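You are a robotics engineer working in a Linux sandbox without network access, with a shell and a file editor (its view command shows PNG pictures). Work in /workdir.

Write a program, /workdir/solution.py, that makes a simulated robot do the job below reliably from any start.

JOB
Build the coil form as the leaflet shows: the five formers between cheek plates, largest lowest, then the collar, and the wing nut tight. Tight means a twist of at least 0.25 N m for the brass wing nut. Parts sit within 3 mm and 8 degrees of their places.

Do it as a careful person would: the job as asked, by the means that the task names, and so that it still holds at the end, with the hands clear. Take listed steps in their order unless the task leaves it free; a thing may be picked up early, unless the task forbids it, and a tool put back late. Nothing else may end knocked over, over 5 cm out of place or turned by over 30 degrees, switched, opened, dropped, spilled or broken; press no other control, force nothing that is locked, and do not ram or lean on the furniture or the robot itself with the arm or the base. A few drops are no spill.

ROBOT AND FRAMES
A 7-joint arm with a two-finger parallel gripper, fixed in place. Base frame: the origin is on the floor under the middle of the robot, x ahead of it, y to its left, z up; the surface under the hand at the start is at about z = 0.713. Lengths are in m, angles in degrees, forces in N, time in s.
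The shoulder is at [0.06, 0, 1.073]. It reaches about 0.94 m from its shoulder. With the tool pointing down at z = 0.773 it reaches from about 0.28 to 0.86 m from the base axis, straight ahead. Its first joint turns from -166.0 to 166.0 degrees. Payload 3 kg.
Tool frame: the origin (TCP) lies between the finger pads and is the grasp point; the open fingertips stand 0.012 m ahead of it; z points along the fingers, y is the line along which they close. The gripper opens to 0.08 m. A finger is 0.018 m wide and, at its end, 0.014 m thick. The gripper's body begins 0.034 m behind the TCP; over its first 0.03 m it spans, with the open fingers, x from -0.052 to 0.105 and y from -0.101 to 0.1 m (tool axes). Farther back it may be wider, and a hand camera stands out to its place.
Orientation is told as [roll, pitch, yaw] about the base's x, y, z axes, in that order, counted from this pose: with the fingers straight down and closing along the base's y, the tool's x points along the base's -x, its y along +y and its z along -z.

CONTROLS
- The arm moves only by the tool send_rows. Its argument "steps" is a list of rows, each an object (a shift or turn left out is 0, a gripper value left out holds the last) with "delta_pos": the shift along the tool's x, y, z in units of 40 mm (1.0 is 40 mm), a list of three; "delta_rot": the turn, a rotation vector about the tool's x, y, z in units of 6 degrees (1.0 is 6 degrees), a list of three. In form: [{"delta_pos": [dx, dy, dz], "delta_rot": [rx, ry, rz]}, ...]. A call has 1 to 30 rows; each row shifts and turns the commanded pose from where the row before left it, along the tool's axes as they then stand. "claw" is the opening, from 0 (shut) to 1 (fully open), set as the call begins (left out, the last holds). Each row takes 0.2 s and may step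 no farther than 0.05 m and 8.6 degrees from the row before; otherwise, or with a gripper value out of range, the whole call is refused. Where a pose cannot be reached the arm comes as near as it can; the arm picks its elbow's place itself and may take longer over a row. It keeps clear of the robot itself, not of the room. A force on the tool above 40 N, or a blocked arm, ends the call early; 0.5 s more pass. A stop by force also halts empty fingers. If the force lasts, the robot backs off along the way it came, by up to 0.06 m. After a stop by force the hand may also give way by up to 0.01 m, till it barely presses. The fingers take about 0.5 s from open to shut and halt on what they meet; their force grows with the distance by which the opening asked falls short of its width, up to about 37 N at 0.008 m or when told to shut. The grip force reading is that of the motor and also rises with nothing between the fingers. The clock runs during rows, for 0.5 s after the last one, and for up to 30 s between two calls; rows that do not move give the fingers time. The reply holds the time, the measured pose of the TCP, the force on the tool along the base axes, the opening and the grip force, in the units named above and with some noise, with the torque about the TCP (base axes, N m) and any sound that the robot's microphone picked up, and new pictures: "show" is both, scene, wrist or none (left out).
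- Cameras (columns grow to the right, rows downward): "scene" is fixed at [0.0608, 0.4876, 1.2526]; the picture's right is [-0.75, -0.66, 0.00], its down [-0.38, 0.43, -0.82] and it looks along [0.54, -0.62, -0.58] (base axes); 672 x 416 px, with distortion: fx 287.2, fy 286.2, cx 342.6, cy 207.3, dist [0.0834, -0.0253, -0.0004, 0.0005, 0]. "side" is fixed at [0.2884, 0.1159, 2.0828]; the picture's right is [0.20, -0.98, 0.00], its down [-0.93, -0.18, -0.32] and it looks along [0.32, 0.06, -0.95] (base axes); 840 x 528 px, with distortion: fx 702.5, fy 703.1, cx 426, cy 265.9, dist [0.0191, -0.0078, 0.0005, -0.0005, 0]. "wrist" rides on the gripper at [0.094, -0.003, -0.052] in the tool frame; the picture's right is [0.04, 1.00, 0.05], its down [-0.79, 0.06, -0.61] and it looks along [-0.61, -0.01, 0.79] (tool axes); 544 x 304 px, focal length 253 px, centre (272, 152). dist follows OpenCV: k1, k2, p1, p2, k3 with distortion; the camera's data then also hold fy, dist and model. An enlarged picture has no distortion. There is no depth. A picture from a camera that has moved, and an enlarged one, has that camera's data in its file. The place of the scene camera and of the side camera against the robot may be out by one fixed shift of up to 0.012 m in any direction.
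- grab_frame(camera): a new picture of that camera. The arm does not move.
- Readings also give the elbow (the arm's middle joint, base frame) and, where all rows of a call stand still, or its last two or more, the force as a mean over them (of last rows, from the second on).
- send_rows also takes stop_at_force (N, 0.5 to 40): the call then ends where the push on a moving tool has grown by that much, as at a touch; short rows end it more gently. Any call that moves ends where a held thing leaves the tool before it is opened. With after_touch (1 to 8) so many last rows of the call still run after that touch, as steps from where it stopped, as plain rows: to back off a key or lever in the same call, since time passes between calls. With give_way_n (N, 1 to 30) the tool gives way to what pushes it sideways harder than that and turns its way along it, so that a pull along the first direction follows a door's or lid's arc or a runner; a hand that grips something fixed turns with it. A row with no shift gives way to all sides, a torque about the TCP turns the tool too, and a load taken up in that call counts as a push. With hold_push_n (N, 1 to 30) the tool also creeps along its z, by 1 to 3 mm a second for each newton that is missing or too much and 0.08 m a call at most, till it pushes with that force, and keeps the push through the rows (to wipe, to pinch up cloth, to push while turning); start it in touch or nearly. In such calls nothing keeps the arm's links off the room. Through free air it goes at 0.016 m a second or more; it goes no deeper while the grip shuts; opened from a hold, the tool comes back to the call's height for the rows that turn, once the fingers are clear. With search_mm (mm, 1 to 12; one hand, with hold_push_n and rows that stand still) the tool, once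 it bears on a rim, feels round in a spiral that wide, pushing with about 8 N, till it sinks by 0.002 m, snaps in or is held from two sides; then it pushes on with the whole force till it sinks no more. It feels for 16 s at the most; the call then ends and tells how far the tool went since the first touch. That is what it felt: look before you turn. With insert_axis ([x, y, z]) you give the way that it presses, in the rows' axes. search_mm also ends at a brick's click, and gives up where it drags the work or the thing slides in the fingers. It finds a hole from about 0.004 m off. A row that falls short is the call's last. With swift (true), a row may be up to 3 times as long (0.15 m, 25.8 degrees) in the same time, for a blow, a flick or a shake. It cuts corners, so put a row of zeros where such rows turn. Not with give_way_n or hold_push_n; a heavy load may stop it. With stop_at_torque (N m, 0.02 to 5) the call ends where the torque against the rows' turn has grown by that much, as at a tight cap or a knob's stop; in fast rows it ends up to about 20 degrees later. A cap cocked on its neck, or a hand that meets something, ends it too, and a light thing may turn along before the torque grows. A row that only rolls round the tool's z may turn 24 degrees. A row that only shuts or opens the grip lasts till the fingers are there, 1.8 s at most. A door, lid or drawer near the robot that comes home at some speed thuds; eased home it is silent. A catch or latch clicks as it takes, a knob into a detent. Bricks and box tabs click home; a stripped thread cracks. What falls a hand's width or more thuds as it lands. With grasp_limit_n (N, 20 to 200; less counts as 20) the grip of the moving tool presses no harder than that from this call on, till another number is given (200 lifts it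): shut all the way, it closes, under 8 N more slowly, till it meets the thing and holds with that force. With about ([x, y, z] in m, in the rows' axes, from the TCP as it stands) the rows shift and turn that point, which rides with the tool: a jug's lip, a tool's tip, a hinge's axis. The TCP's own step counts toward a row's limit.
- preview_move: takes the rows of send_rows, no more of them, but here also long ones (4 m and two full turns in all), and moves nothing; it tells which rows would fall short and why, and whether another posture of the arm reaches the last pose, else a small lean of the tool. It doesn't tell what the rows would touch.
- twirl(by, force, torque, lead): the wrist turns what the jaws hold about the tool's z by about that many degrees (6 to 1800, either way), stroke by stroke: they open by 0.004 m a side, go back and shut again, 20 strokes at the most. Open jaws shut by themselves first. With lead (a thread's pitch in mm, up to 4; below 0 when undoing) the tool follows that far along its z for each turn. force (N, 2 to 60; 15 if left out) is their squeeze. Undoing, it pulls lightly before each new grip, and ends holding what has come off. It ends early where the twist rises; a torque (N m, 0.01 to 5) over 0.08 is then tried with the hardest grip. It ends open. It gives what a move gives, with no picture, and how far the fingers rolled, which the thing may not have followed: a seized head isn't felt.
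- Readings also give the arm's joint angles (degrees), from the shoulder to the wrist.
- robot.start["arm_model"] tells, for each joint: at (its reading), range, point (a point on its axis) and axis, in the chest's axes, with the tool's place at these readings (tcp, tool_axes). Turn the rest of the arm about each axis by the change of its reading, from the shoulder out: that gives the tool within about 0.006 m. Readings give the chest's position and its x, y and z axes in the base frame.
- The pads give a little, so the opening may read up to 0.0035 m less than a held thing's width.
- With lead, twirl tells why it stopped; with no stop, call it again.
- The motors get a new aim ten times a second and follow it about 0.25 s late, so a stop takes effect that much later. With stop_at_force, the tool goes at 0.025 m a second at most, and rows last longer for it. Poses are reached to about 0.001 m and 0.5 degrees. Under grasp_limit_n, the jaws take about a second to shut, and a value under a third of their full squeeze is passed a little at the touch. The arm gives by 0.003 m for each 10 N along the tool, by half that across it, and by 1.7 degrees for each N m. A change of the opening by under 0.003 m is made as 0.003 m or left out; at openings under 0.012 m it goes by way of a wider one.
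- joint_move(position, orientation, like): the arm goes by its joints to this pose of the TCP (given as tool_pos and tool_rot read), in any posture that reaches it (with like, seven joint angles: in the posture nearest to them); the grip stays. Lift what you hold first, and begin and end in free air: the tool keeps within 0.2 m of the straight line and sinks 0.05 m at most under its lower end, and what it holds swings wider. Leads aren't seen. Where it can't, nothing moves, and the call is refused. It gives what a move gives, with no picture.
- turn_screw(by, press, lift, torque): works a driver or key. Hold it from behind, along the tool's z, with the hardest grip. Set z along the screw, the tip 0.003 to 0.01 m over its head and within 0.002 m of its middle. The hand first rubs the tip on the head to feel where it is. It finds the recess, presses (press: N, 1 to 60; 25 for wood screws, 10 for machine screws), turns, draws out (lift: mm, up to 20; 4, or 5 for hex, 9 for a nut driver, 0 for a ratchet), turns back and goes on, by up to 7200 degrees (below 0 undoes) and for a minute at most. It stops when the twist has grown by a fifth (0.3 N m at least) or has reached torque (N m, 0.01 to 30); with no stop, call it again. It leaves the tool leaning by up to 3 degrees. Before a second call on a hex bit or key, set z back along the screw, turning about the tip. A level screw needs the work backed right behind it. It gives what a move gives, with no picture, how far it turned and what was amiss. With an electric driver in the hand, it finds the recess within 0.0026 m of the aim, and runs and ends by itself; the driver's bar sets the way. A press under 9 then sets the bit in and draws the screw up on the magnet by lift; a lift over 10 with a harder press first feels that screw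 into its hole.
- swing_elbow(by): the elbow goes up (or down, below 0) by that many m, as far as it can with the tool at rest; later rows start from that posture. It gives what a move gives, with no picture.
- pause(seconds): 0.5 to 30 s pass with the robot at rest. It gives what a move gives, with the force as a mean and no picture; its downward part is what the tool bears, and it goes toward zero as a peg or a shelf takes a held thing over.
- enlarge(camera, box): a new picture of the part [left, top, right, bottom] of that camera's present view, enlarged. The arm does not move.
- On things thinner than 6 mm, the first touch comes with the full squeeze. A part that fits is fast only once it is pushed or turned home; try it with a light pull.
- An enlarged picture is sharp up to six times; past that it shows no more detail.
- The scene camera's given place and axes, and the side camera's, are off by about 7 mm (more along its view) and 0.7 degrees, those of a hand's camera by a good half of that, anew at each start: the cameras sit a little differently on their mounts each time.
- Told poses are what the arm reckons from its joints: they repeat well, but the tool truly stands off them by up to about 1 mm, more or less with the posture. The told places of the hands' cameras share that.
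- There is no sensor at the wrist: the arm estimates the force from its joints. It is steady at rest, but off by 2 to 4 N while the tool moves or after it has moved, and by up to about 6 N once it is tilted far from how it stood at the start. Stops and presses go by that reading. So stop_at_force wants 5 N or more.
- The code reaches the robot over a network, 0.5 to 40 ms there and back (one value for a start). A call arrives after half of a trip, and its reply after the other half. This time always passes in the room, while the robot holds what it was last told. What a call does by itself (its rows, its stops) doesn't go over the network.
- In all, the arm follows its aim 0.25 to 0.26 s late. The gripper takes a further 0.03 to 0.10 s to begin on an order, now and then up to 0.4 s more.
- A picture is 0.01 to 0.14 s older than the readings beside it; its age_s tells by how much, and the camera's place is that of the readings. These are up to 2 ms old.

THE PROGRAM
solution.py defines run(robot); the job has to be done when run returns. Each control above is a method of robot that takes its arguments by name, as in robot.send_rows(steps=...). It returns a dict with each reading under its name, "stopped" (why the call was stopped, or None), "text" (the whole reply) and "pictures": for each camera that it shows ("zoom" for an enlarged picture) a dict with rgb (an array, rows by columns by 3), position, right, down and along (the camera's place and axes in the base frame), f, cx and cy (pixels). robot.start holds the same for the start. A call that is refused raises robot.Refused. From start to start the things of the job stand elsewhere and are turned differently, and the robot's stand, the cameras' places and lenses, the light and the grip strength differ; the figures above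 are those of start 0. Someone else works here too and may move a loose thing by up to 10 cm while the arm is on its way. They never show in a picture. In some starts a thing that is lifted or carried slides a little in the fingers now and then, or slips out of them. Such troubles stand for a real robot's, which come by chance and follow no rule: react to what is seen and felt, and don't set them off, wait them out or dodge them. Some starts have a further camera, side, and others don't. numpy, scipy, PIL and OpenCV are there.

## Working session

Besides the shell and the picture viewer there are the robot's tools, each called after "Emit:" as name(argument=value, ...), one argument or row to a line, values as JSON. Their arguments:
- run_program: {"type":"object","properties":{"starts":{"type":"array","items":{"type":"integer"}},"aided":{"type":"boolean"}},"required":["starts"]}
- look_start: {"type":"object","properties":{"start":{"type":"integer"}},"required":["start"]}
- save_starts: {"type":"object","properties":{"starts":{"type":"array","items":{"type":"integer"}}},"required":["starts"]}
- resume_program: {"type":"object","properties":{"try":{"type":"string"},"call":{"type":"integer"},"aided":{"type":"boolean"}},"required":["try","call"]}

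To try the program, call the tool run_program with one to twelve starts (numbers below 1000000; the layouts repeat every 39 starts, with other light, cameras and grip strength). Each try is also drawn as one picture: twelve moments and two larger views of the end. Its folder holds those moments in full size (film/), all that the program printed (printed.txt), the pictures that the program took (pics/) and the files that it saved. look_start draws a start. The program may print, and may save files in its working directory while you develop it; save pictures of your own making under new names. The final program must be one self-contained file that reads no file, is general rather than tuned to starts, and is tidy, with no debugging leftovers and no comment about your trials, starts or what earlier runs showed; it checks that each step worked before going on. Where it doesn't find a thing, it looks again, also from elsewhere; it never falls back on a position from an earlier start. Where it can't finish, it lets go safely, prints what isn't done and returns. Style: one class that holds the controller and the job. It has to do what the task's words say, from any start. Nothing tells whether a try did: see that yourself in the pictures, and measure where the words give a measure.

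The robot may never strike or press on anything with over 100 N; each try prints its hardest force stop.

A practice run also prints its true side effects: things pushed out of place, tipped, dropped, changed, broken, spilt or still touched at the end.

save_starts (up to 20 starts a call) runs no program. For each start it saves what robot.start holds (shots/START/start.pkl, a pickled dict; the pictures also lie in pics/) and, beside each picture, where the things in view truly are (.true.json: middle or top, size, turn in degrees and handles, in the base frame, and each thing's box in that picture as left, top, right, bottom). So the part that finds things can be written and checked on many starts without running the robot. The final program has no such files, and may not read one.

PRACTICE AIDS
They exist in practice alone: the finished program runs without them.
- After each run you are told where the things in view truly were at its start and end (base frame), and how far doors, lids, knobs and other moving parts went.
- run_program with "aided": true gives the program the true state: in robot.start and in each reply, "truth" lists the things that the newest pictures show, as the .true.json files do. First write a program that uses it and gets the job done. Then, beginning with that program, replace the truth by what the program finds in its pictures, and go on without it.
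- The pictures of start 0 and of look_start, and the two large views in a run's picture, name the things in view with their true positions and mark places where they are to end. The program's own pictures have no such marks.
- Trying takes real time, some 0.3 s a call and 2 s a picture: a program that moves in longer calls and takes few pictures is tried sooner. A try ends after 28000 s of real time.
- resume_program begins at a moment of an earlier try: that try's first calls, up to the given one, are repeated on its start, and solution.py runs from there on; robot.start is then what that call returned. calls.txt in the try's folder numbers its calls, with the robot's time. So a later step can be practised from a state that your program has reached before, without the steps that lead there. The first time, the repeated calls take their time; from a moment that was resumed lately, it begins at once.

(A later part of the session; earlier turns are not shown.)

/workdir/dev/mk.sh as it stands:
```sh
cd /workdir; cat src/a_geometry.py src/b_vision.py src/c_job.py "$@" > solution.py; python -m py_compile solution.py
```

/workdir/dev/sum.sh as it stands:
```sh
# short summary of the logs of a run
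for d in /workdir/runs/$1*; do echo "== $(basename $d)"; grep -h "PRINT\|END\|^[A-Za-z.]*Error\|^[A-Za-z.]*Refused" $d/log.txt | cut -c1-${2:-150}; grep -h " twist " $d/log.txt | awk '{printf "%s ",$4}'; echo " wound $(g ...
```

```bash
cd /workdir && sed -n 801,1020p src/c_job.py; cat dev/wrap.py
```

```text
        depth = self.on_arbor(STUD_TOP)[2, 3] - seat[2, 3]
        self.move(self.raised(seat @ inverse(self.held["grip"])))
        self.measure_grip()
        self.settle(shift(z=depth + 0.004) @ seat @ inverse(self.held["grip"]))
        return seat @ inverse(self.held["grip"])

    def thread_on(self):
        """Lowers the part down the post as far as the hand can follow, and lets go."""
        kind, seated = self.held["kind"], self.line_up()
        goal = shift(z=max(0.0005, self.release_height(self.held["grip"]))) @ seated
        if kind in SLABS:
            self.pass_shoulder(goal)
        for aside in (0, 0, 0) if kind in SLABS else (0, 1.2, -2.4):
            if aside:
                self.settle(shift(z=0.003) @ self.tool() @ shift(aside * MM))
            goal[:2, 3] = self.tool()[:2, 3]
            if not self.touch(goal, 8) or self.aim[2, 3] < goal[2, 3] + 0.005:
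                break
        else:
            if kind == COLLAR:
                raise RuntimeError("the collar did not go over the stud")
        self.let_go(self.held["width"] + 0.012)
        self.astray = True
        self.move(self.raised(self.aim))
        if not self.accept(kind):
            raise RuntimeError(f"the {kind} is not in its seat")

    def pass_shoulder(self, deepest):
        """Eases the part over the top of the post, wriggling it if it catches there."""
        def down_to(height):
            sink = self.on_arbor(height)[2, 3] - (deepest @ self.held["grip"])[2, 3]
            return shift(z=max(0.0, sink)) @ deepest

        if self.touch(down_to(SHOULDER + 5), 8):
            raise RuntimeError(f"the {self.held['kind']} did not go over the stud")
        goal = down_to(SHOULDER - 3)
        part = goal @ self.held["grip"]
        self.move(goal, stride=0.002)
        for radius in (0.8, 1.5, None):
            self.measure_grip()
            pose = self.tool() @ self.held["grip"]
            if pose[2, 3] < part[2, 3] + 0.002 and tilt_of(pose) < 3:
                return
            if radius and tilt_of(pose) < 3:
                ring = [nudged(part, radius * np.array([np.cos(a), np.sin(a), 0, 0, 0, 1.5 * np.sin(2 * a)]))
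                        for a in np.radians(range(0, 360, 45))]
                self.move(*[pose @ inverse(part) @ goal for pose in ring], goal)
        raise RuntimeError(f"the {self.held['kind']} did not go over the post")

    def accept(self, kind):
        """Counts a part as stacked if it is seen in its seat."""
        seat = self.seat(len(self.stack))
        pose = self.inspect(kind, seat, 0.004, 0)
        if pose is None or apart(pose, seat) > 0.0025 or abs((pose - seat)[2, 3]) > 0.0035 or tilt_of(pose) > 4:
            return False
        self.stack.append(kind)
        self.astray = False
        return True

    def trace_part(self, kind):
        """Finds a part that has left the hand: in its seat, caught on the arbor or on the bench."""
        self.check_arbor(inverse(self.arbor) @ self.on_arbor(STUD_TOP + 40)
                         @ hand_pose(self.bearing(self.arbor) - yaw_of(self.arbor) + 180, 10))
        if kind != NUT and self.accept(kind):
            return
        seat = self.seat(len(self.stack))
        perches = [(self.on_arbor(SHOULDER + 2), 0.008), (self.on_arbor(STUD_TOP), 0.008)]
        for perch, half in perches + [(seat, 0.048)] * (kind != PLATE):
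            pose = self.inspect(kind, perch, half, 90)
            if pose is not None and pose[2, 3] > seat[2, 3] - 0.003:
                self.loose.append({"kind": kind, "pose": pose})
                break
        else:
            self.search(kind, len(self.known(kind)) + self.missing()[kind])
        self.astray = False

    # ------------------------------------------------------------ the wing nut

    def screwed(self, tool, degrees):
        """A pose carried round the stud and down its thread."""
        return self.arbor @ shift(z=-LEAD * degrees / 360) @ turn(z=-degrees) @ inverse(self.arbor) @ tool

    def start_nut(self):
        """Sets the nut on the stud and turns it till a light pull shows that the thread holds it."""
        if not self.touch(self.line_up(), 6):
            raise RuntimeError("the wing nut missed the stud")
        start = self.aim
        for _ in range(3):
            self.move(*[self.screwed(shift(z=-0.002) @ start, angle) for angle in range(0, 201, 50)])
            before = self.tool()
            self.move(shift(z=0.0025) @ before)
            if self.tool()[2, 3] < before[2, 3] + 0.0015:
                self.let_go(0.06)
                self.stack.append(NUT)
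                self.nut_height = self.on_arbor(STUD_TOP - 2)[2, 3]
                return
            self.move(*[self.screwed(shift(z=0.001) @ start, angle) for angle in (100, 0)])
        raise RuntimeError("the wing nut did not take the thread")

    def regrip_nut(self):
        """Winds the open hand back, sees how the nut stands and grips its hub."""
        hub = shift(z=0.003 + tip_depth(0)) @ DOWN
        ready = upright(self.seat_for(NUT, inverse(hub))[1], self.nut_height)
        if apart(self.aim, ready) > 0.005:
            self.travel(ready @ hub, claw=0.75)
        over = shift(z=0.03) @ ready @ hub
        self.move(shift(z=over[2, 3] - self.aim[2, 3]) @ self.aim, over)
        seen = self.inspect(NUT, ready, 0.006, 90)
        if seen is None:
            raise RuntimeError("the wing nut is not seen on the stud")
        self.nut_height = self.plumb(seen, ready)[2, 3]
        nut = shift(*ready[:2, 3], self.nut_height) @ turn(z=yaw_of(seen))
        nut = min((nut, spun(nut, 180)), key=lambda pose: abs(posture(pose @ hub, self.shoulder).twist + 90))
        self.settle(shift(z=0.012) @ nut @ hub)
        if self.touch(nut @ hub):
            self.move(shift(z=0.0015) @ self.aim)
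        self.jaws(0)
        if abs(self.reading["grip_width"] - 0.017 * self.scale) > 0.003:
            raise RuntimeError("the fingers did not close on the wing nut's hub")

    def try_twist(self):
        """Turns the nut on a little and lets go; gives its twist, as the fall in the torque read."""
        self.jaws(0)
        self.move(self.screwed(self.aim, 6))
        twist = self.reading["ft_torque"][2]
        self.jaws(0.06)
        return twist - self.reading["ft_torque"][2]

    def tighten(self):
        """Runs the nut down stroke by stroke, till it sits on the collar and resists firmly."""
        for _ in range(40):
            self.regrip_nut()
            stroke = 65 - posture(self.aim, self.shoulder).twist
            down = self.nut_height < self.seat(ORDER.index(NUT))[2, 3] + 0.003
            self.advance(self.screwed(self.aim, stroke), swing=6 if down else 12, stop_at_torque=0.4)
            for _ in range(5):
                twist = self.try_twist()
                if twist >= TIGHT and down:
                    return
                if twist >= TIGHT:
                    raise RuntimeError("the wing nut jams before it is down")
                if twist < 0.12:
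                    break
        raise RuntimeError("the wing nut does not get tight")

    # ------------------------------------------------------------ the job

    def recover(self):
        """Gets the hand clear after a step that did not work."""
        if self.held:
            self.jaws(0)
            if self.reading["grip_width"] < 0.0015:
                self.last_seen[self.held["kind"]] = self.tool()
                self.held, self.astray = None, True
            elif self.slipped():  # it has only turned, and is to be set down
                self.held.update(width=self.reading["grip_width"], tries=3)
        if NUT in self.stack:
            self.jaws(0.06)
        if not self.advance(self.raised(self.aim), stride=0.02):
            self.advance(self.beside(self.aim, -0.03, 0), self.raised(self.beside(self.aim, -0.08, 0)), stride=0.01)

    def persist(self, step, *arguments):
        """Runs a step, and runs it afresh if it does not work."""
        for attempt in range(1, ATTEMPTS + 1):
            try:
                if attempt > 1:
                    self.recover()
                return step(*arguments)
            except self.troubles as trouble:
                if attempt == ATTEMPTS:
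                    raise
                print(f"Trying again: {trouble}.")

    def add(self, index):
        """Puts the part with this number in the order on the arbor."""
        kind = ORDER[index]
        if self.astray:
            self.trace_part(kind)
        if len(self.stack) > index:
            return
        if self.held and (self.held["tries"] > 2 or tilt_of(self.held["pose"]) > 45
                          or self.seat_for(kind, self.held["grip"])[0] >= 1):
            self.put_down(self.held["pose"])
        if not self.held:
            self.fetch(kind)
        self.held["tries"] += 1
        if kind == NUT:
            self.start_nut()
        else:
            self.thread_on()

    def give_up(self, trouble):
        """Tells what is not done, sets down what is held and takes the hand clear."""
        left = [f"fit the {kind}" for kind in ORDER[len(self.stack):]] + ["tighten the wing nut"]
        print(f"Stopped, as {trouble}. Not done: {', '.join(left)}.")
        self.recover()
        if self.held:
            self.put_down(self.held["pose"])
            self.recover()

    def build(self):
        try:
            self.persist(self.calibrate)
            for index in range(len(ORDER)):
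                self.persist(self.add, index)
            self.persist(self.tighten)
        except self.troubles as trouble:
            self.give_up(trouble)
        else:
            print("The coil form is built and the wing nut is tight.")
            self.overlook(self.arbor)


def run(robot):
    builder = CoilFormBuilder(robot)
    try:
        builder.build()
    except builder.troubles as trouble:
        print(f"The hand did not get well clear: {trouble}.")

# ======== development wrapper
import pickle,time,os,sys,traceback
np.set_printoptions(suppress=True,linewidth=200,precision=1)
LOG=open('log.txt','w'); T0=time.time(); os.makedirs('ov',exist_ok=True); NFIT=[0]; CALLS=[0]; CLOCK=[0]
def log(*a):
    LOG.write('%d %.0f '%(CALLS[0],CLOCK[0])+' '.join(str(x) for x in a)+'\n'); LOG.flush()
_print=print
def print(*a): log('PRINT',*a); _print(*a)
def P(p): return None if p is None else '%s y%.1f t%.1f'%(p[:3,3]*1e3,yaw_of(p),tilt_of(p))
def draw(view,shape,pose):
    im=view['rgb'][...,::-1].copy(); Q,T=seen_edges(shape,pose,view['camera'][:3,3],view['covers'])
    for u in project(view,carry(pose,Q)):
        if abs(u).max()<5000: cv2.circle(im,tuple(int(a*16) for a in u),10,(255,0,255),-1,cv2.LINE_AA,4)
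    return im
strip=lambda v:{k:a for k,a in v.items() if k not in('image','field')}
_fit=fit; _locate=locate
def fit(shape,pose,views,*a,**k):
    s,p=_fit(shape,pose,views,*a,**k); who=sys._getframe(1).f_code.co_name
    return (s,p) if who in('locate','<genexpr>') or (who=='spot_arbor' and s>.6) else note(shape,pose,views,s,p,who)
def locate(shape,pose,views,*a):
    s,p=_locate(shape,pose,views,*a); x=''
    if agreement(shape,p,views)>.5: x='share %.2f'%colour_share(shape,p,views[0])
    return (s,p) if sys._getframe(1).f_code.co_name=='scan_for_nut' else note(shape,pose,views,s,p,sys._getframe(2).f_code.co_name,x)
def note(shape,pose,views,s,p,who,x=""):
    NFIT[0]+=1
    kind=[n for n,h in B[0].shapes.items() if h is shape]; kind=kind[0].split()[0] if kind else '?'
    LAST[0]=s
    log('  fit',NFIT[0],who,kind,'%.2f'%s,'d',(p[:3,3]-pose[:3,3])*1e3,rotation_vector(p@inverse(pose)),x)
    cv2.imwrite('ov/%03d_%s_%s.jpg'%(NFIT[0],who,kind),np.vstack([draw(v,shape,p) for v in views]),[1,85])
    if s<.6 or who in KEEP: pickle.dump((kind,pose,p,[dict(strip(v),covers=[({'solids':c['solids']},q) for c,q in v['covers']]) for v in views],B[0].scale,B[0].tool()),open('ov/%03d.pkl'%NFIT[0],'wb'))
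    return s,p
B=[None]; LAST=[0]; KEEP=('measure_grip',)
class Spy:
    def __init__(s,r): s.r=r; s.start=r.start; s.Refused=r.Refused; s.truth=[]
    def __getattr__(s,n):
        def f(**k):
            CALLS[0]+=1; r=getattr(s.r,n)(**k); CLOCK[0]=r.get('time_s',CLOCK[0])
            if r.get('truth'): s.truth=r['truth']
            if 'tool_pos' in r:
                extra=[l for l in r['text'].split('\n') if l.split(':')[0] not in('time_s','tool_pos','tool_rot','wrist_force','ft_torque','grip_width','finger_force','joint angles','elbow','chest position','chest axes') and not l.startswith(('joints allow','mean force','stops so far'))]
                o={a:b for a,b in k.items() if a!='steps'}
                if n!='swing_elbow' and (extra or r['stopped'] or set(o)-{'claw'} or o.get('claw')==0): log('  call',n,o,np.array(r['tool_pos'])*1e3,'F',r['wrist_force'],'Tz',r['ft_torque'][2],'w',r['grip_width'],'q7',r['joint angles'][6],' | '.join(extra)[:260])
            return r
        return f
class Dev(CoilFormBuilder):
    def save(s,name): pickle.dump({k:v for k,v in s.__dict__.items() if k!='robot'},open(name+'.pkl','wb')); log('SAVED',name)
    def calibrate(s):
        super().calibrate(); log('CAL',P(s.arbor),'s %.4f'%s.scale,s.mount[:3,3]*1e3,rotation_vector(s.mount).round(2).tolist(),'real %.0f'%(time.time()-T0))
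    def add(s,kind):
        log('ADD',len(s.stack),ORDER[kind],'real %.0f cpu %.0f'%(time.time()-T0,time.process_time()))
        s.save('st%d'%CALLS[0]); super().add(kind)
    def save(s,name): pickle.dump({k:v for k,v in s.__dict__.items() if k not in('robot','shapes','reading','troubles')}|{'lens':strip(s.lens)},open('ov/'+name+'.pkl','wb'))
    def grasp(s,thing,tool,width,opening):
        log(' grasp',thing['kind'],P(thing['pose']),'tool',P(tool),'open %.1f'%((opening-width)*1e3),'fall %.0f'%(s.release_height(inverse(tool))*1e3),np.array(posture(thing['pose']@tool,s.shoulder)[:4])*[1e3,1,1,1]); super().grasp(thing,tool,width,opening)
    def candidates(s,kind,*a):
        t=time.process_time(); c=super().candidates(kind,*a)
        if kind==NUT: log('  nutc',len(c),'%.1fs'%(time.process_time()-t),[P(p) for p in c if s.vacant(kind,p)][:4])
        return c
    def plan_slide(s,thing):
        t0=time.process_time(); c,t,o,g=super().plan_slide(thing); log(' drag','%.2f'%c,P(thing['pose']),'to',P(g),'tool',P(t),o,'%.1fs'%(time.process_time()-t0)); return c,t,o,g
    def topple(s,t):
        c,a=s.plan_topple(t,t['pose']); log(' topple','%.2f'%c,P(t['pose']),a is not None and P(t['pose']@a)); return super().topple(t)
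    def leaning(s,k,g):
        t0=time.process_time(); p=super().leaning(k,g); log(' leaning',P(p),'home',P(s.homes[k]),'tool',P(p@inverse(g)),'fall %.0f'%((lowest(s.shapes[k],p)-s.clearing()[2,3])*1e3),'%.1fs'%(time.process_time()-t0)); return p
    def try_twist(s):
        t=super().try_twist(); log('  twist','%.2f'%t,'h %.1f'%((s.nut_height-s.seat(12)[2,3])*1e3)); return t
    def advance(s,*g,**k):
        ok=super().advance(*g,**k); q=s.reading['joint angles']; p=posture(s.tool(),s.shoulder)
        if abs(q[4])>100 or abs(q[6]-p[3])>45: log('  WOUND',q,np.array(p[:4]))
        return ok
    def recover(s):
        s.robot.grab_frame(camera='scene'); log('  TRUTH',[(e['name'].split()[0],*[round(x*1e3) for x in e['centre']],e['yaw'],e['tilt']) for e in s.robot.truth if 'leaflet' not in e['name']]); super().recover()
    def survey(s,spot,kinds=()):
        super().survey(spot,kinds); log(' survey',spot[:2,3]*1e3,'missing',dict(s.missing()))
def resume(robot,path):
    b=Dev.__new__(Dev); b.__dict__.update(pickle.load(open(path,'rb'))); b.robot=Spy(robot); b.troubles=RuntimeError,robot.Refused; b.shapes=kit_shapes(b.scale); b.lens=make_view(b.lens); B[0]=b; b.__dict__.setdefault('overview',dict(b.lens,image=0*b.lens['image'][...,0]))
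    if 'homes' not in b.__dict__:
        import re
        b.homes={}
        for l in open(os.path.dirname(os.path.dirname(path))+'/log.txt'):
            m=re.match(r'(\d+) \d+ +grasp ([a-z ]+) \[([^\]]*)\] y(\S+)',l)
            if m and int(m[1])<int(os.path.basename(path)[2:-4]): b.homes.setdefault(m[2],shift(*np.array(m[3].split(),float)*MM)@turn(z=float(m[4])))
    b.reading=b.robot.send_rows(steps=[{}]); return b
def run(robot):
    b=B[0]=Dev(Spy(robot))
    try: b.build()
    except Exception: log(traceback.format_exc()); _print('CRASH')
    b.robot.grab_frame(camera='scene'); b.save('end'); log('END',b.stack and len(b.stack),'real %.0f cpu %.0f'%(time.time()-T0,time.process_time()))
```

```bash
cd /workdir && sh dev/mk.sh dev/wrap.py && tail -3 solution.py | cut -c1-150 && rm -rf /tmp/src_pre049 && cp -r src /tmp/src_pre049 && df -h . | tail -1
```

```text
    try: b.build()
    except Exception: log(traceback.format_exc()); _print('CRASH')
    b.robot.grab_frame(camera='scene'); b.save('end'); log('END',b.stack and len(b.stack),'real %.0f cpu %.0f'%(time.time()-T0,time.process_time()))
/dev/vda        252G   23G   60G  28% /
```

Emit:
run_program(
  starts=[355,356,360,363,364,366,370,376,382,383,385,365],
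  aided=true,
)

```text
start 355: the program ran to its end; ended at 1053 s after 683 calls; force stops 0; side effects: none; picture: runs/049_start355/film.png
truly, at the start (base frame, m): former arbor middle [0.524, 0.469, 0.777], turned -129.0 degrees; brown cheek plate middle [0.188, 0.669, 0.721], turned 139.0 degrees; red coil former middle [0.664, 0.32, 0.717], turned 157.0 degrees; brown cheek plate middle [0.252, 0.618, 0.721], turned 158.0 degrees; yellow coil former middle [0.753, 0.333, 0.717], turned 108.0 degrees; brown cheek plate middle [0.324, 0.566, 0.721], turned -43.0 degrees; green coil former middle [0.686, 0.416, 0.717], turned 88.0 degrees; brown cheek plate middle [0.268, 0.77, 0.721], turned 159.0 degrees; blue coil former middle [0.662, 0.229, 0.717], turned 108.0 degrees; brown cheek plate middle [0.338, 0.727, 0.721], turned -15.0 degrees; white coil former middle [0.608, 0.378, 0.717], turned 122.0 degrees; brown cheek plate middle [0.404, 0.675, 0.721], turned -36.0 degrees; clamp collar middle [0.581, 0.273, 0.715], turned -134.0 degrees; brass wing nut middle [0.609, 0.2, 0.719], turned -103.0 degrees; former board middle [0.678, 0.319, 0.705], turned -48.0 degrees
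truly, at the end (base frame, m): former arbor middle [0.524, 0.469, 0.777], turned -129.0 degrees; brown cheek plate middle [0.524, 0.47, 0.772], turned -130.0 degrees; red coil former middle [0.524, 0.47, 0.743], turned -130.0 degrees; brown cheek plate middle [0.524, 0.469, 0.791], turned 51.0 degrees; yellow coil former middle [0.524, 0.47, 0.763], turned -130.0 degrees; brown cheek plate middle [0.524, 0.47, 0.734], turned -129.0 degrees; green coil former middle [0.524, 0.469, 0.782], turned -129.0 degrees; brown cheek plate middle [0.524, 0.469, 0.753], turned -130.0 degrees; blue coil former middle [0.524, 0.469, 0.801], turned 51.0 degrees; brown cheek plate middle [0.524, 0.469, 0.811], turned 50.0 degrees; white coil former middle [0.524, 0.469, 0.82], turned 50.0 degrees; brown cheek plate middle [0.524, 0.469, 0.83], turned 50.0 degrees; clamp collar middle [0.524, 0.469, 0.838], turned -27.0 degrees; brass wing nut middle [0.524, 0.469, 0.855], turned -11.0 degrees; former board middle [0.677, 0.318, 0.705], turned -48.0 degrees; coil form leaflet middle [0.796, 0.659, 0.832], turned -44.0 degrees
The coil form is built and the wing nut is tight.

start 356: the program ran to its end; ended at 1056 s after 772 calls; force stops 0; side effects: none; picture: runs/049_start356/film.png
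truly, at the start (base frame, m): former arbor middle [0.373, 0.488, 0.775], turned -11.0 degrees; brown cheek plate middle [0.048, 0.661, 0.726], turned -72.0 degrees; red coil former middle [0.506, 0.228, 0.721], turned -118.0 degrees; brown cheek plate middle [0.095, 0.589, 0.726], turned 115.0 degrees; yellow coil former middle [0.602, 0.249, 0.721], turned -109.0 degrees; brown cheek plate middle [0.155, 0.526, 0.726], turned -33.0 degrees; green coil former middle [0.506, 0.345, 0.721], turned 99.0 degrees; brown cheek plate middle [0.15, 0.743, 0.726], turned -27.0 degrees; blue coil former middle [0.539, 0.124, 0.721], turned -69.0 degrees; brown cheek plate middle [0.207, 0.678, 0.726], turned -52.0 degrees; white coil former middle [0.431, 0.216, 0.721], turned -2.0 degrees; brown cheek plate middle [0.256, 0.608, 0.726], turned 119.0 degrees; clamp collar middle [0.399, 0.178, 0.719], turned 106.0 degrees; brass wing nut middle [0.455, 0.127, 0.723], turned -86.0 degrees; former board middle [0.52, 0.218, 0.71], turned -36.0 degrees
truly, at the end (base frame, m): former arbor middle [0.373, 0.488, 0.775], turned -11.0 degrees; brown cheek plate middle [0.373, 0.488, 0.736], turned 169.0 degrees; red coil former middle [0.373, 0.488, 0.745], turned -11.0 degrees; brown cheek plate middle [0.373, 0.488, 0.753], turned -11.0 degrees; yellow coil former middle [0.373, 0.488, 0.762], turned -11.0 degrees; brown cheek plate middle [0.373, 0.488, 0.771], turned -11.0 degrees; green coil former middle [0.374, 0.488, 0.78], turned 169.0 degrees; brown cheek plate middle [0.373, 0.488, 0.789], turned 170.0 degrees; blue coil former middle [0.373, 0.488, 0.798], turned -11.0 degrees; brown cheek plate middle [0.373, 0.488, 0.806], turned 169.0 degrees; white coil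 former middle [0.373, 0.488, 0.815], turned -11.0 degrees; brown cheek plate middle [0.373, 0.488, 0.824], turned -11.0 degrees; clamp collar middle [0.373, 0.488, 0.832], turned 155.0 degrees; brass wing nut middle [0.373, 0.488, 0.847], turned 120.0 degrees; coil form leaflet middle [0.656, 0.55, 0.831], turned -52.0 degrees; former board middle [0.52, 0.218, 0.71], turned -36.0 degrees
Trying again: the cheek plate slipped.
Trying again: the cheek plate slipped.
The coil form is built and the wing nut is tight.

start 360: the program ran to its end; ended at 1006 s after 685 calls; force stops 0; side effects: none; picture: runs/049_start360/film.png
truly, at the start (base frame, m): former arbor middle [0.35, 0.504, 0.791], turned -75.0 degrees; brown cheek plate middle [0.074, 0.747, 0.738], turned -67.0 degrees; red coil former middle [0.541, 0.326, 0.735], turned -22.0 degrees; brown cheek plate middle [0.124, 0.672, 0.738], turned 134.0 degrees; yellow coil former middle [0.656, 0.305, 0.735], turned -144.0 degrees; brown cheek plate middle [0.168, 0.598, 0.738], turned -30.0 degrees; green coil former middle [0.542, 0.419, 0.735], turned -75.0 degrees; brown cheek plate middle [0.2, 0.814, 0.738], turned -83.0 degrees; blue coil former middle [0.59, 0.251, 0.735], turned -148.0 degrees; brown cheek plate middle [0.245, 0.741, 0.738], turned -72.0 degrees; white coil former middle [0.478, 0.349, 0.735], turned 35.0 degrees; brown cheek plate middle [0.29, 0.672, 0.738], turned 97.0 degrees; clamp collar middle [0.464, 0.258, 0.733], turned 137.0 degrees; brass wing nut middle [0.478, 0.224, 0.737], turned -8.0 degrees
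truly, at the end (base frame, m): former arbor middle [0.35, 0.504, 0.791], turned -75.0 degrees; brown cheek plate middle [0.35, 0.504, 0.751], turned 105.0 degrees; red coil former middle [0.35, 0.504, 0.76], turned -75.0 degrees; brown cheek plate middle [0.35, 0.504, 0.769], turned -76.0 degrees; yellow coil former middle [0.35, 0.504, 0.778], turned -75.0 degrees; brown cheek plate middle [0.35, 0.504, 0.787], turned -76.0 degrees; green coil former middle [0.35, 0.504, 0.796], turned -76.0 degrees; brown cheek plate middle [0.35, 0.504, 0.842], turned 103.0 degrees; blue coil former middle [0.35, 0.504, 0.815], turned -76.0 degrees; brown cheek plate middle [0.35, 0.504, 0.824], turned 104.0 degrees; white coil former middle [0.35, 0.504, 0.833], turned 103.0 degrees; brown cheek plate middle [0.35, 0.504, 0.805], turned -76.0 degrees; clamp collar middle [0.35, 0.504, 0.85], turned 120.0 degrees; brass wing nut middle [0.35, 0.504, 0.866], turned -87.0 degrees; cheek board middle [0.18, 0.706, 0.728], turned -59.0 degrees; former board middle [0.562, 0.325, 0.724], turned -40.0 degrees
Trying again: the wing nut is not where it was.
The coil form is built and the wing nut is tight.

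start 363: the program ran to its end; ended at 1031 s after 718 calls; force stops 0; side effects: none; picture: runs/049_start363/film.png
truly, at the start (base frame, m): former arbor middle [0.552, 0.551, 0.788], turned -147.0 degrees; brown cheek plate middle [0.172, 0.678, 0.738], turned 138.0 degrees; red coil former middle [0.786, 0.39, 0.733], turned -178.0 degrees; brown cheek plate middle [0.252, 0.629, 0.738], turned 149.0 degrees; yellow coil former middle [0.652, 0.354, 0.733], turned 77.0 degrees; brown cheek plate middle [0.336, 0.581, 0.738], turned 149.0 degrees; green coil former middle [0.682, 0.479, 0.733], turned -17.0 degrees; brown cheek plate middle [0.238, 0.785, 0.738], turned -45.0 degrees; blue coil former middle [0.692, 0.296, 0.733], turned 115.0 degrees; brown cheek plate middle [0.323, 0.736, 0.738], turned 161.0 degrees; white coil former middle [0.617, 0.407, 0.733], turned 130.0 degrees; brown cheek plate middle [0.404, 0.689, 0.738], turned -44.0 degrees; clamp collar middle [0.55, 0.376, 0.732], turned -144.0 degrees; brass wing nut middle [0.631, 0.273, 0.735], turned -151.0 degrees; former board middle [0.681, 0.38, 0.722], turned -56.0 degrees
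truly, at the end (base frame, m): former arbor middle [0.532, 0.639, 0.788], turned -145.0 degrees; brown cheek plate middle [0.532, 0.639, 0.748], turned 35.0 degrees; red coil former middle [0.532, 0.639, 0.757], turned -144.0 degrees; brown cheek plate middle [0.532, 0.639, 0.766], turned 35.0 degrees; yellow coil former middle [0.532, 0.639, 0.775], turned -144.0 degrees; brown cheek plate middle [0.533, 0.639, 0.802], turned 35.0 degrees; green coil former middle [0.532, 0.639, 0.793], turned 36.0 degrees; brown cheek plate middle [0.532, 0.639, 0.784], turned 35.0 degrees; blue coil former middle [0.532, 0.639, 0.811], turned 35.0 degrees; brown cheek plate middle [0.532, 0.639, 0.82], turned -145.0 degrees; white coil former middle [0.532, 0.639, 0.829], turned 35.0 degrees; brown cheek plate middle [0.533, 0.639, 0.838], turned 35.0 degrees; clamp collar middle [0.533, 0.639, 0.846], turned 101.0 degrees; brass wing nut middle [0.532, 0.639, 0.861], turned 172.0 degrees; coil form leaflet middle [0.748, 0.753, 0.843], turned -41.0 degrees; cheek board middle [0.287, 0.68, 0.726], turned -31.0 degrees
Trying again: the arbor was lost from view while it was being measured.
The coil form is built and the wing nut is tight.

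start 364: the program ran to its end; ended at 1622 s after 1447 calls; force stops 1, the hardest at 40 N; side effects: none; picture: runs/049_start364/film.png
truly, at the start (base frame, m): former arbor middle [0.507, 0.522, 0.779], turned -57.0 degrees; brown cheek plate middle [0.219, 0.736, 0.728], turned 107.0 degrees; red coil former middle [0.655, 0.33, 0.722], turned 44.0 degrees; brown cheek plate middle [0.259, 0.664, 0.728], turned -57.0 degrees; yellow coil former middle [0.771, 0.357, 0.722], turned 3.0 degrees; brown cheek plate middle [0.294, 0.591, 0.728], turned -68.0 degrees; green coil former middle [0.631, 0.444, 0.722], turned -127.0 degrees; brown cheek plate middle [0.322, 0.798, 0.728], turned 109.0 degrees; blue coil former middle [0.718, 0.25, 0.722], turned 150.0 degrees; brown cheek plate middle [0.361, 0.727, 0.728], turned 127.0 degrees; white coil former middle [0.56, 0.353, 0.722], turned 18.0 degrees; brown cheek plate middle [0.402, 0.651, 0.728], turned 127.0 degrees; clamp collar middle [0.539, 0.301, 0.721], turned 73.0 degrees; brass wing nut middle [0.631, 0.241, 0.724], turned 178.0 degrees; former board middle [0.665, 0.347, 0.711], turned -32.0 degrees; cheek board middle [0.31, 0.692, 0.716], turned -61.0 degrees
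truly, at the end (base frame, m): former arbor middle [0.508, 0.522, 0.779], turned -57.0 degrees; brown cheek plate middle [0.508, 0.521, 0.738], turned -57.0 degrees; red coil former middle [0.507, 0.521, 0.748], turned -57.0 degrees; brown cheek plate middle [0.508, 0.521, 0.793], turned -57.0 degrees; yellow coil former middle [0.508, 0.521, 0.766], turned 123.0 degrees; brown cheek plate middle [0.507, 0.521, 0.775], turned -57.0 degrees; green coil former middle [0.508, 0.521, 0.784], turned -57.0 degrees; brown cheek plate middle [0.507, 0.521, 0.829], turned 122.0 degrees; blue coil former middle [0.507, 0.521, 0.802], turned 121.0 degrees; brown cheek plate middle [0.507, 0.521, 0.757], turned -57.0 degrees; white coil former middle [0.507, 0.522, 0.82], turned 122.0 degrees; brown cheek plate middle [0.507, 0.522, 0.811], turned -58.0 degrees; clamp collar middle [0.507, 0.521, 0.837], turned 166.0 degrees; brass wing nut middle [0.508, 0.522, 0.853], turned 27.0 degrees; former board middle [0.655, 0.346, 0.711], turned -34.0 degrees; cheek board middle [0.31, 0.692, 0.716], turned -61.0 degrees
Trying again: the wing nut slipped.
Trying again: the wing nut was not found.
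Trying again: the wing nut was not found.
Trying again: the wing nut was not found.
Trying again: the wing nut was not found.
Trying again: the wing nut was not found.
Trying again: the wing nut was not found.
Trying again: the wing nut was not found.
Trying again: the wing nut was not found.
Trying again: the wing nut was not found.
Trying again: the wing nut was not found.
Trying again: the wing nut was not found.
Trying again: the fingers landed on something beside the wing nut.
Trying again: the fingers landed on something beside the wing nut.
The coil form is built and the wing nut is tight.

start 366: the program ran to its end; ended at 966 s after 655 calls; force stops 0; side effects: none; picture: runs/049_start366/film.png
truly, at the start (base frame, m): former arbor middle [0.496, 0.498, 0.772], turned -161.0 degrees; brown cheek plate middle [0.199, 0.674, 0.723], turned 137.0 degrees; red coil former middle [0.611, 0.261, 0.718], turned 119.0 degrees; brown cheek plate middle [0.259, 0.607, 0.723], turned 163.0 degrees; yellow coil former middle [0.757, 0.276, 0.718], turned -99.0 degrees; brown cheek plate middle [0.318, 0.547, 0.723], turned 126.0 degrees; green coil former middle [0.664, 0.391, 0.718], turned 124.0 degrees; brown cheek plate middle [0.313, 0.775, 0.723], turned -66.0 degrees; blue coil former middle [0.636, 0.211, 0.718], turned 142.0 degrees; brown cheek plate middle [0.37, 0.712, 0.723], turned 133.0 degrees; white coil former middle [0.601, 0.336, 0.718], turned 174.0 degrees; brown cheek plate middle [0.424, 0.641, 0.723], turned 135.0 degrees; clamp collar middle [0.555, 0.286, 0.717], turned 174.0 degrees; brass wing nut middle [0.581, 0.201, 0.72], turned -140.0 degrees; former board middle [0.659, 0.3, 0.707], turned -56.0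 degrees
truly, at the end (base frame, m): former arbor middle [0.496, 0.498, 0.772], turned -161.0 degrees; brown cheek plate middle [0.496, 0.498, 0.785], turned -161.0 degrees; red coil former middle [0.497, 0.498, 0.741], turned 19.0 degrees; brown cheek plate middle [0.496, 0.499, 0.75], turned -161.0 degrees; yellow coil former middle [0.497, 0.498, 0.759], turned -161.0 degrees; brown cheek plate middle [0.496, 0.499, 0.733], turned -162.0 degrees; green coil former middle [0.497, 0.498, 0.776], turned 19.0 degrees; brown cheek plate middle [0.496, 0.498, 0.768], turned -162.0 degrees; blue coil former middle [0.497, 0.498, 0.794], turned -161.0 degrees; brown cheek plate middle [0.497, 0.498, 0.803], turned 19.0 degrees; white coil former middle [0.496, 0.498, 0.811], turned -161.0 degrees; brown cheek plate middle [0.496, 0.498, 0.82], turned -161.0 degrees; clamp collar middle [0.497, 0.498, 0.828], turned -78.0 degrees; brass wing nut middle [0.496, 0.498, 0.843], turned -58.0 degrees; cheek board middle [0.314, 0.661, 0.712], turned -48.0 degrees; former board middle [0.66, 0.3, 0.707], turned -56.0 degrees
Trying again: the cheek plate slipped.
The coil form is built and the wing nut is tight.

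start 370: the program ran to its end; ended at 1010 s after 677 calls; force stops 0; side effects: none; picture: runs/049_start370/film.png
truly, at the start (base frame, m): former arbor middle [0.425, 0.489, 0.782], turned 141.0 degrees; brown cheek plate middle [0.129, 0.646, 0.732], turned 132.0 degrees; red coil former middle [0.616, 0.276, 0.726], turned -26.0 degrees; brown cheek plate middle [0.201, 0.597, 0.732], turned 146.0 degrees; yellow coil former middle [0.738, 0.356, 0.726], turned 38.0 degrees; brown cheek plate middle [0.275, 0.542, 0.732], turned -49.0 degrees; green coil former middle [0.616, 0.396, 0.726], turned -91.0 degrees; brown cheek plate middle [0.204, 0.761, 0.732], turned -53.0 degrees; blue coil former middle [0.707, 0.218, 0.726], turned -21.0 degrees; brown cheek plate middle [0.278, 0.708, 0.732], turned -37.0 degrees; white coil former middle [0.544, 0.33, 0.726], turned 166.0 degrees; brown cheek plate middle [0.351, 0.653, 0.732], turned -33.0 degrees; clamp collar middle [0.554, 0.212, 0.725], turned -118.0 degrees; brass wing nut middle [0.592, 0.191, 0.728], turned 44.0 degrees; former board middle [0.639, 0.301, 0.715], turned -27.0 degrees
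truly, at the end (base frame, m): former arbor middle [0.425, 0.489, 0.782], turned 141.0 degrees; brown cheek plate middle [0.425, 0.489, 0.741], turned 141.0 degrees; red coil former middle [0.425, 0.489, 0.751], turned -38.0 degrees; brown cheek plate middle [0.425, 0.489, 0.778], turned 141.0 degrees; yellow coil former middle [0.425, 0.489, 0.769], turned 141.0 degrees; brown cheek plate middle [0.425, 0.489, 0.796], turned -39.0 degrees; green coil former middle [0.425, 0.489, 0.787], turned -38.0 degrees; brown cheek plate middle [0.425, 0.489, 0.76], turned 141.0 degrees; blue coil former middle [0.425, 0.489, 0.805], turned -38.0 degrees; brown cheek plate middle [0.425, 0.489, 0.814], turned 141.0 degrees; white coil former middle [0.425, 0.489, 0.823], turned 141.0 degrees; brown cheek plate middle [0.425, 0.489, 0.832], turned 141.0 degrees; clamp collar middle [0.425, 0.489, 0.84], turned -67.0 degrees; brass wing nut middle [0.425, 0.489, 0.855], turned -123.0 degrees; cheek board middle [0.236, 0.65, 0.72], turned -35.0 degrees; former board middle [0.639, 0.301, 0.715], turned -27.0 degrees
Trying again: the yellow former is not where it was.
The coil form is built and the wing nut is tight.

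start 376: the program ran to its end; ended at 944 s after 646 calls; force stops 0; side effects: none; picture: runs/049_start376/film.png
truly, at the start (base frame, m): former arbor middle [0.698, 0.264, 0.779], turned 161.0 degrees; brown cheek plate middle [0.375, 0.448, 0.725], turned -28.0 degrees; red coil former middle [0.924, 0.031, 0.72], turned -84.0 degrees; brown cheek plate middle [0.452, 0.393, 0.725], turned -21.0 degrees; yellow coil former middle [0.79, 0.051, 0.72], turned 117.0 degrees; brown cheek plate middle [0.527, 0.342, 0.725], turned -21.0 degrees; green coil former middle [0.829, 0.145, 0.72], turned -142.0 degrees; brown cheek plate middle [0.442, 0.56, 0.725], turned -25.0 degrees; blue coil former middle [0.827, -0.001, 0.72], turned 127.0 degrees; brown cheek plate middle [0.517, 0.508, 0.725], turned -23.0 degrees; white coil former middle [0.715, 0.102, 0.72], turned -134.0 degrees; brown cheek plate middle [0.599, 0.451, 0.725], turned -45.0 degrees; clamp collar middle [0.693, 0.009, 0.719], turned -78.0 degrees; brass wing nut middle [0.728, -0.066, 0.722], turned -143.0 degrees; cheek board middle [0.485, 0.452, 0.713], turned -33.0 degrees; former board middle [0.804, 0.048, 0.708], turned -51.0 degrees
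truly, at the end (base frame, m): former arbor middle [0.699, 0.264, 0.779], turned 161.0 degrees; brown cheek plate middle [0.699, 0.264, 0.756], turned -19.0 degrees; red coil former middle [0.699, 0.265, 0.746], turned -19.0 degrees; brown cheek plate middle [0.699, 0.265, 0.775], turned -19.0 degrees; yellow coil former middle [0.698, 0.264, 0.765], turned 161.0 degrees; brown cheek plate middle [0.699, 0.264, 0.737], turned -19.0 degrees; green coil former middle [0.699, 0.264, 0.784], turned 161.0 degrees; brown cheek plate middle [0.699, 0.264, 0.794], turned -18.0 degrees; blue coil former middle [0.699, 0.265, 0.803], turned 161.0 degrees; brown cheek plate middle [0.699, 0.265, 0.813], turned -19.0 degrees; white coil former middle [0.699, 0.264, 0.823], turned -20.0 degrees; brown cheek plate middle [0.699, 0.265, 0.832], turned -20.0 degrees; clamp collar middle [0.699, 0.264, 0.84], turned 21.0 degrees; brass wing nut middle [0.699, 0.264, 0.857], turned 158.0 degrees; former board middle [0.804, 0.048, 0.708], turned -51.0 degrees; coil form leaflet middle [0.948, 0.365, 0.834], turned -54.0 degrees
The coil form is built and the wing nut is tight.

start 382: the program ran to its end; ended at 901 s after 640 calls; force stops 1, the hardest at 58 N; side effects: none; picture: runs/049_start382/film.png
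truly, at the start (base frame, m): former arbor middle [0.449, 0.472, 0.771], turned 131.0 degrees; brown cheek plate middle [0.11, 0.672, 0.722], turned 162.0 degrees; red coil former middle [0.743, 0.258, 0.718], turned -6.0 degrees; brown cheek plate middle [0.17, 0.608, 0.722], turned 140.0 degrees; yellow coil former middle [0.58, 0.253, 0.718], turned -110.0 degrees; brown cheek plate middle [0.216, 0.546, 0.722], turned -40.0 degrees; green coil former middle [0.622, 0.41, 0.718], turned 137.0 degrees; brown cheek plate middle [0.218, 0.763, 0.722], turned 119.0 degrees; blue coil former middle [0.628, 0.167, 0.718], turned -19.0 degrees; brown cheek plate middle [0.265, 0.695, 0.722], turned 108.0 degrees; white coil former middle [0.527, 0.327, 0.718], turned -45.0 degrees; brown cheek plate middle [0.326, 0.634, 0.722], turned 128.0 degrees; clamp collar middle [0.485, 0.241, 0.716], turned -121.0 degrees; brass wing nut middle [0.566, 0.203, 0.72], turned -26.0 degrees; cheek board middle [0.217, 0.653, 0.711], turned -51.0 degrees
truly, at the end (base frame, m): former arbor middle [0.449, 0.472, 0.771], turned 131.0 degrees; brown cheek plate middle [0.449, 0.472, 0.785], turned 131.0 degrees; red coil former middle [0.449, 0.472, 0.741], turned 131.0 degrees; brown cheek plate middle [0.45, 0.472, 0.767], turned 131.0 degrees; yellow coil former middle [0.449, 0.472, 0.759], turned -49.0 degrees; brown cheek plate middle [0.449, 0.472, 0.802], turned -49.0 degrees; green coil former middle [0.45, 0.472, 0.776], turned 131.0 degrees; brown cheek plate middle [0.449, 0.472, 0.75], turned -49.0 degrees; blue coil former middle [0.449, 0.472, 0.793], turned -49.0 degrees; brown cheek plate middle [0.449, 0.472, 0.732], turned -48.0 degrees; white coil former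 middle [0.449, 0.472, 0.811], turned -49.0 degrees; brown cheek plate middle [0.449, 0.472, 0.82], turned 131.0 degrees; clamp collar middle [0.449, 0.472, 0.827], turned -110.0 degrees; brass wing nut middle [0.449, 0.472, 0.842], turned 10.0 degrees; cheek board middle [0.217, 0.653, 0.711], turned -50.0 degrees; former board middle [0.618, 0.267, 0.707], turned -47.0 degrees
The coil form is built and the wing nut is tight.

start 383: the program ran to its end; ended at 939 s after 664 calls; force stops 0; side effects: none; picture: runs/049_start383/film.png
truly, at the start (base frame, m): former arbor middle [0.604, 0.322, 0.779], turned 85.0 degrees; brown cheek plate middle [0.239, 0.404, 0.721], turned 161.0 degrees; red coil former middle [0.682, 0.093, 0.718], turned -149.0 degrees; brown cheek plate middle [0.317, 0.373, 0.721], turned -26.0 degrees; yellow coil former middle [0.839, 0.086, 0.718], turned 135.0 degrees; brown cheek plate middle [0.396, 0.334, 0.721], turned -42.0 degrees; green coil former middle [0.734, 0.193, 0.718], turned 115.0 degrees; brown cheek plate middle [0.298, 0.526, 0.721], turned 151.0 degrees; blue coil former middle [0.719, -0.015, 0.718], turned 108.0 degrees; brown cheek plate middle [0.373, 0.495, 0.721], turned 139.0 degrees; white coil former middle [0.619, 0.149, 0.718], turned 116.0 degrees; brown cheek plate middle [0.445, 0.455, 0.721], turned -40.0 degrees; clamp collar middle [0.601, 0.071, 0.716], turned 43.0 degrees; brass wing nut middle [0.621, 0.011, 0.72], turned -50.0 degrees; cheek board middle [0.347, 0.432, 0.709], turned -25.0 degrees
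truly, at the end (base frame, m): former arbor middle [0.604, 0.322, 0.779], turned 85.0 degrees; brown cheek plate middle [0.604, 0.321, 0.755], turned 85.0 degrees; red coil former middle [0.604, 0.322, 0.745], turned -95.0 degrees; brown cheek plate middle [0.603, 0.322, 0.775], turned -95.0 degrees; yellow coil former middle [0.604, 0.322, 0.765], turned -95.0 degrees; brown cheek plate middle [0.604, 0.322, 0.735], turned -95.0 degrees; green coil former middle [0.604, 0.321, 0.785], turned 85.0 degrees; brown cheek plate middle [0.603, 0.322, 0.795], turned 85.0 degrees; blue coil former middle [0.604, 0.322, 0.805], turned 84.0 degrees; brown cheek plate middle [0.604, 0.321, 0.815], turned 84.0 degrees; white coil former middle [0.604, 0.322, 0.825], turned 84.0 degrees; brown cheek plate middle [0.604, 0.322, 0.835], turned -96.0 degrees; clamp collar middle [0.604, 0.321, 0.843], turned 126.0 degrees; brass wing nut middle [0.604, 0.322, 0.86], turned -13.0 degrees; former board middle [0.706, 0.096, 0.706], turned -56.0 degrees; coil form leaflet middle [0.827, 0.436, 0.828], turned -43.0 degrees
Trying again: the cheek plate slipped.
Trying again: the fingers did not close on the wing nut.
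The coil form is built and the wing nut is tight.

start 385: the program ran to its end; ended at 998 s after 663 calls; force stops 0; side effects: none; picture: runs/049_start385/film.png
truly, at the start (base frame, m): former arbor middle [0.798, 0.004, 0.788], turned -98.0 degrees; brown cheek plate middle [0.648, 0.409, 0.734], turned 85.0 degrees; red coil former middle [0.668, -0.198, 0.728], turned -123.0 degrees; brown cheek plate middle [0.654, 0.32, 0.734], turned -71.0 degrees; yellow coil former middle [0.799, -0.264, 0.728], turned -16.0 degrees; brown cheek plate middle [0.651, 0.221, 0.734], turned 81.0 degrees; green coil former middle [0.822, -0.15, 0.728], turned 66.0 degrees; brown cheek plate middle [0.781, 0.412, 0.734], turned 110.0 degrees; blue coil former middle [0.704, -0.287, 0.728], turned 87.0 degrees; brown cheek plate middle [0.784, 0.317, 0.734], turned 90.0 degrees; white coil former middle [0.719, -0.128, 0.728], turned -29.0 degrees; brown cheek plate middle [0.777, 0.226, 0.734], turned -103.0 degrees; clamp collar middle [0.623, -0.13, 0.727], turned -176.0 degrees; brass wing nut middle [0.6, -0.267, 0.73], turned -58.0 degrees
truly, at the end (base frame, m): former arbor middle [0.797, 0.004, 0.788], turned -98.0 degrees; brown cheek plate middle [0.798, 0.004, 0.746], turned 82.0 degrees; red coil former middle [0.798, 0.005, 0.755], turned 82.0 degrees; brown cheek plate middle [0.798, 0.005, 0.765], turned 82.0 degrees; yellow coil former middle [0.797, 0.005, 0.774], turned 82.0 degrees; brown cheek plate middle [0.797, 0.005, 0.803], turned -98.0 degrees; green coil former middle [0.797, 0.005, 0.793], turned 82.0 degrees; brown cheek plate middle [0.797, 0.004, 0.841], turned 81.0 degrees; blue coil former middle [0.798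, 0.005, 0.812], turned -98.0 degrees; brown cheek plate middle [0.797, 0.004, 0.784], turned 82.0 degrees; white coil former middle [0.797, 0.005, 0.831], turned 81.0 degrees; brown cheek plate middle [0.798, 0.004, 0.822], turned -99.0 degrees; clamp collar middle [0.797, 0.004, 0.849], turned -65.0 degrees; brass wing nut middle [0.797, 0.004, 0.866], turned 33.0 degrees; former board middle [0.732, -0.204, 0.717], turned -91.0 degrees; coil form leaflet middle [1.057, -0.042, 0.841], turned -96.0 degrees
The coil form is built and the wing nut is tight.

start 365: the program ran to its end; ended at 1009 s after 688 calls; force stops 0; side effects: none; picture: runs/049_start365/film.png
truly, at the start (base frame, m): former arbor middle [0.373, 0.527, 0.792], turned 112.0 degrees; brown cheek plate middle [0.018, 0.469, 0.737], turned 25.0 degrees; red coil former middle [0.646, 0.458, 0.732], turned -40.0 degrees; brown cheek plate middle [0.106, 0.469, 0.737], turned -160.0 degrees; yellow coil former middle [0.698, 0.573, 0.732], turned 30.0 degrees; brown cheek plate middle [0.195, 0.475, 0.737], turned -2.0 degrees; green coil former middle [0.554, 0.588, 0.732], turned -4.0 degrees; brown cheek plate middle [0.007, 0.598, 0.737], turned -176.0 degrees; blue coil former middle [0.714, 0.442, 0.732], turned 145.0 degrees; brown cheek plate middle [0.095, 0.605, 0.737], turned 16.0 degrees; white coil former middle [0.55, 0.488, 0.732], turned 177.0 degrees; brown cheek plate middle [0.184, 0.609, 0.737], turned 16.0 degrees; clamp collar middle [0.567, 0.381, 0.73], turned -84.0 degrees; brass wing nut middle [0.675, 0.364, 0.736], turned 72.0 degrees; former board middle [0.632, 0.501, 0.72], turned -2.0 degrees
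truly, at the end (base frame, m): former arbor middle [0.373, 0.527, 0.792], turned 112.0 degrees; brown cheek plate middle [0.373, 0.527, 0.826], turned -68.0 degrees; red coil former middle [0.373, 0.527, 0.759], turned 112.0 degrees; brown cheek plate middle [0.373, 0.527, 0.845], turned 111.0 degrees; yellow coil former middle [0.373, 0.527, 0.778], turned 112.0 degrees; brown cheek plate middle [0.373, 0.527, 0.768], turned -68.0 degrees; green coil former middle [0.374, 0.527, 0.797], turned 112.0 degrees; brown cheek plate middle [0.373, 0.528, 0.787], turned 112.0 degrees; blue coil former middle [0.373, 0.527, 0.816], turned 113.0 degrees; brown cheek plate middle [0.374, 0.527, 0.807], turned -68.0 degrees; white coil former middle [0.373, 0.528, 0.836], turned 112.0 degrees; brown cheek plate middle [0.373, 0.528, 0.749], turned -68.0 degrees; clamp collar middle [0.374, 0.528, 0.853], turned -2.0 degrees; brass wing nut middle [0.373, 0.527, 0.87], turned -31.0 degrees; cheek board middle [0.102, 0.538, 0.725], turned 2.0 degrees; former board middle [0.632, 0.501, 0.72], turned -2.0 degrees
Trying again: the red former is not where it was.
Trying again: the wing nut slipped.
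The coil form is built and the wing nut is tight.
```

```bash
cd /workdir && sh dev/sum.sh 049 110 | grep -v "not found" | head -70; echo; grep -i "leant\|thud\|limit\|crack" runs/049_*/log.txt | cut -c1-330
```

```text
== 049_start355
680 1048 PRINT The coil form is built and the wing nut is tight.
683 1053 END 13 real 1251 cpu 71
0.04 0.00 0.02 0.07 0.06 0.02 0.00 -0.35 0.05 0.02 0.52  wound 0
== 049_start356
314 379 PRINT Trying again: the cheek plate slipped.
348 424 PRINT Trying again: the cheek plate slipped.
769 1052 PRINT The coil form is built and the wing nut is tight.
772 1056 END 13 real 1215 cpu 83
0.15 0.02 -0.07 0.00 -0.03 0.01 -0.01 0.01 0.09 0.00 0.55  wound 0
== 049_start360
515 692 PRINT Trying again: the wing nut is not where it was.
682 1003 PRINT The coil form is built and the wing nut is tight.
685 1006 END 13 real 1211 cpu 59
0.07 -0.02 -0.02 0.04 0.00 0.03 0.12 0.00 -0.02 0.40 0.60  wound 0
== 049_start363
22 17 PRINT Trying again: the arbor was lost from view while it was being measured.
716 1027 PRINT The coil form is built and the wing nut is tight.
718 1031 END 13 real 1240 cpu 73
0.01 0.21 0.02 0.24 0.00 0.12 0.04 0.08 0.17 0.01 0.03 0.19 -0.03 -0.08 0.59  wound 0
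== 049_start364
505 667 PRINT Trying again: the wing nut slipped.
1169 1135 PRINT Trying again: the fingers landed on something beside the wing nut.
1183 1159 PRINT Trying again: the fingers landed on something beside the wing nut.
1444 1618 PRINT The coil form is built and the wing nut is tight.
1447 1622 END 13 real 1959 cpu 335
0.00 0.18 0.00 0.10 0.03 0.09 -0.04 0.03 0.09 0.10 0.32 0.73  wound 0
== 049_start365
129 129 PRINT Trying again: the red former is not where it was.
517 700 PRINT Trying again: the wing nut slipped.
685 1005 PRINT The coil form is built and the wing nut is tight.
688 1009 END 13 real 1255 cpu 62
-0.02 0.01 -0.03 -0.02 -0.12 0.13 -0.01 0.01 -0.01 0.10 0.11 0.49  wound 1
== 049_start366
359 468 PRINT Trying again: the cheek plate slipped.
652 962 PRINT The coil form is built and the wing nut is tight.
655 966 END 13 real 1241 cpu 60
-0.02 0.01 -0.01 0.03 0.05 0.04 -0.01 0.03 0.49  wound 0
== 049_start370
200 237 PRINT Trying again: the yellow former is not where it was.
674 1007 PRINT The coil form is built and the wing nut is tight.
677 1010 END 13 real 1210 cpu 59
0.04 0.08 0.08 0.07 0.03 -0.03 -0.03 0.02 0.09 -0.01 0.47  wound 0
== 049_start376
644 940 PRINT The coil form is built and the wing nut is tight.
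646 944 END 13 real 1252 cpu 56
0.24 -0.02 0.02 0.26 -0.01 0.02 0.02 0.04 0.12 0.01 -0.06 0.04 0.50  wound 7
== 049_start382
637 896 PRINT The coil form is built and the wing nut is tight.
640 901 END 13 real 1119 cpu 55
0.01 -0.05 -0.03 -0.04 0.01 -0.02 0.03 0.35 0.62  wound 0
== 049_start383
424 548 PRINT Trying again: the cheek plate slipped.
520 673 PRINT Trying again: the fingers did not close on the wing nut.
661 934 PRINT The coil form is built and the wing nut is tight.
664 939 END 13 real 1136 cpu 59
0.01 0.03 -0.05 0.09 -0.08 -0.05 0.04 0.33 0.37 0.60  wound 0
== 049_start385
661 996 PRINT The coil form is built and the wing nut is tight.
663 998 END 13 real 1151 cpu 56
0.14 0.00 -0.09 0.17 -0.02 0.07 -0.03 0.20 -0.01 -0.03 0.19 -0.01 0.13 0.04 0.69  wound 0

runs/049_start364/log.txt:501 651   call send_rows {'claw': 0.0} [628.9 244.9 728.4] F [1.0, 0.7, 0.3] Tz 0.12 w 0.0407 q7 -67.1 stopped in row 3: the force on the tool passed its limit at 40 N (the readings are from after the stop); the commanded pose is now the measured one
runs/049_start365/log.txt:517 700   call send_rows {} [516.3 406.7 906.3] F [0.6, -0.4, -0.4] Tz -0.02 w 0.0 q7 -79.5 heard: thud | stopped in row 13: the held thing left the tool; the commanded pose is now the measured one
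runs/049_start366/log.txt:359 468   call send_rows {} [365.4 708.6 878.9] F [0.2, -1.2, 0.8] Tz 0.01 w 0.0 q7 -136.1 heard: thud | stopped in row 5: the held thing left the tool; the commanded pose is now the measured one
runs/049_start382/log.txt:493 631   call send_rows {'claw': 0.0} [567.2 200.4 725.6] F [-0.4, -0.3, 0.5] Tz 0.01 w 0.0403 q7 -70.6 stopped in row 1: the force on the tool passed its limit at 58 N (the readings are from after the stop); the commanded pose is now the measured one
```

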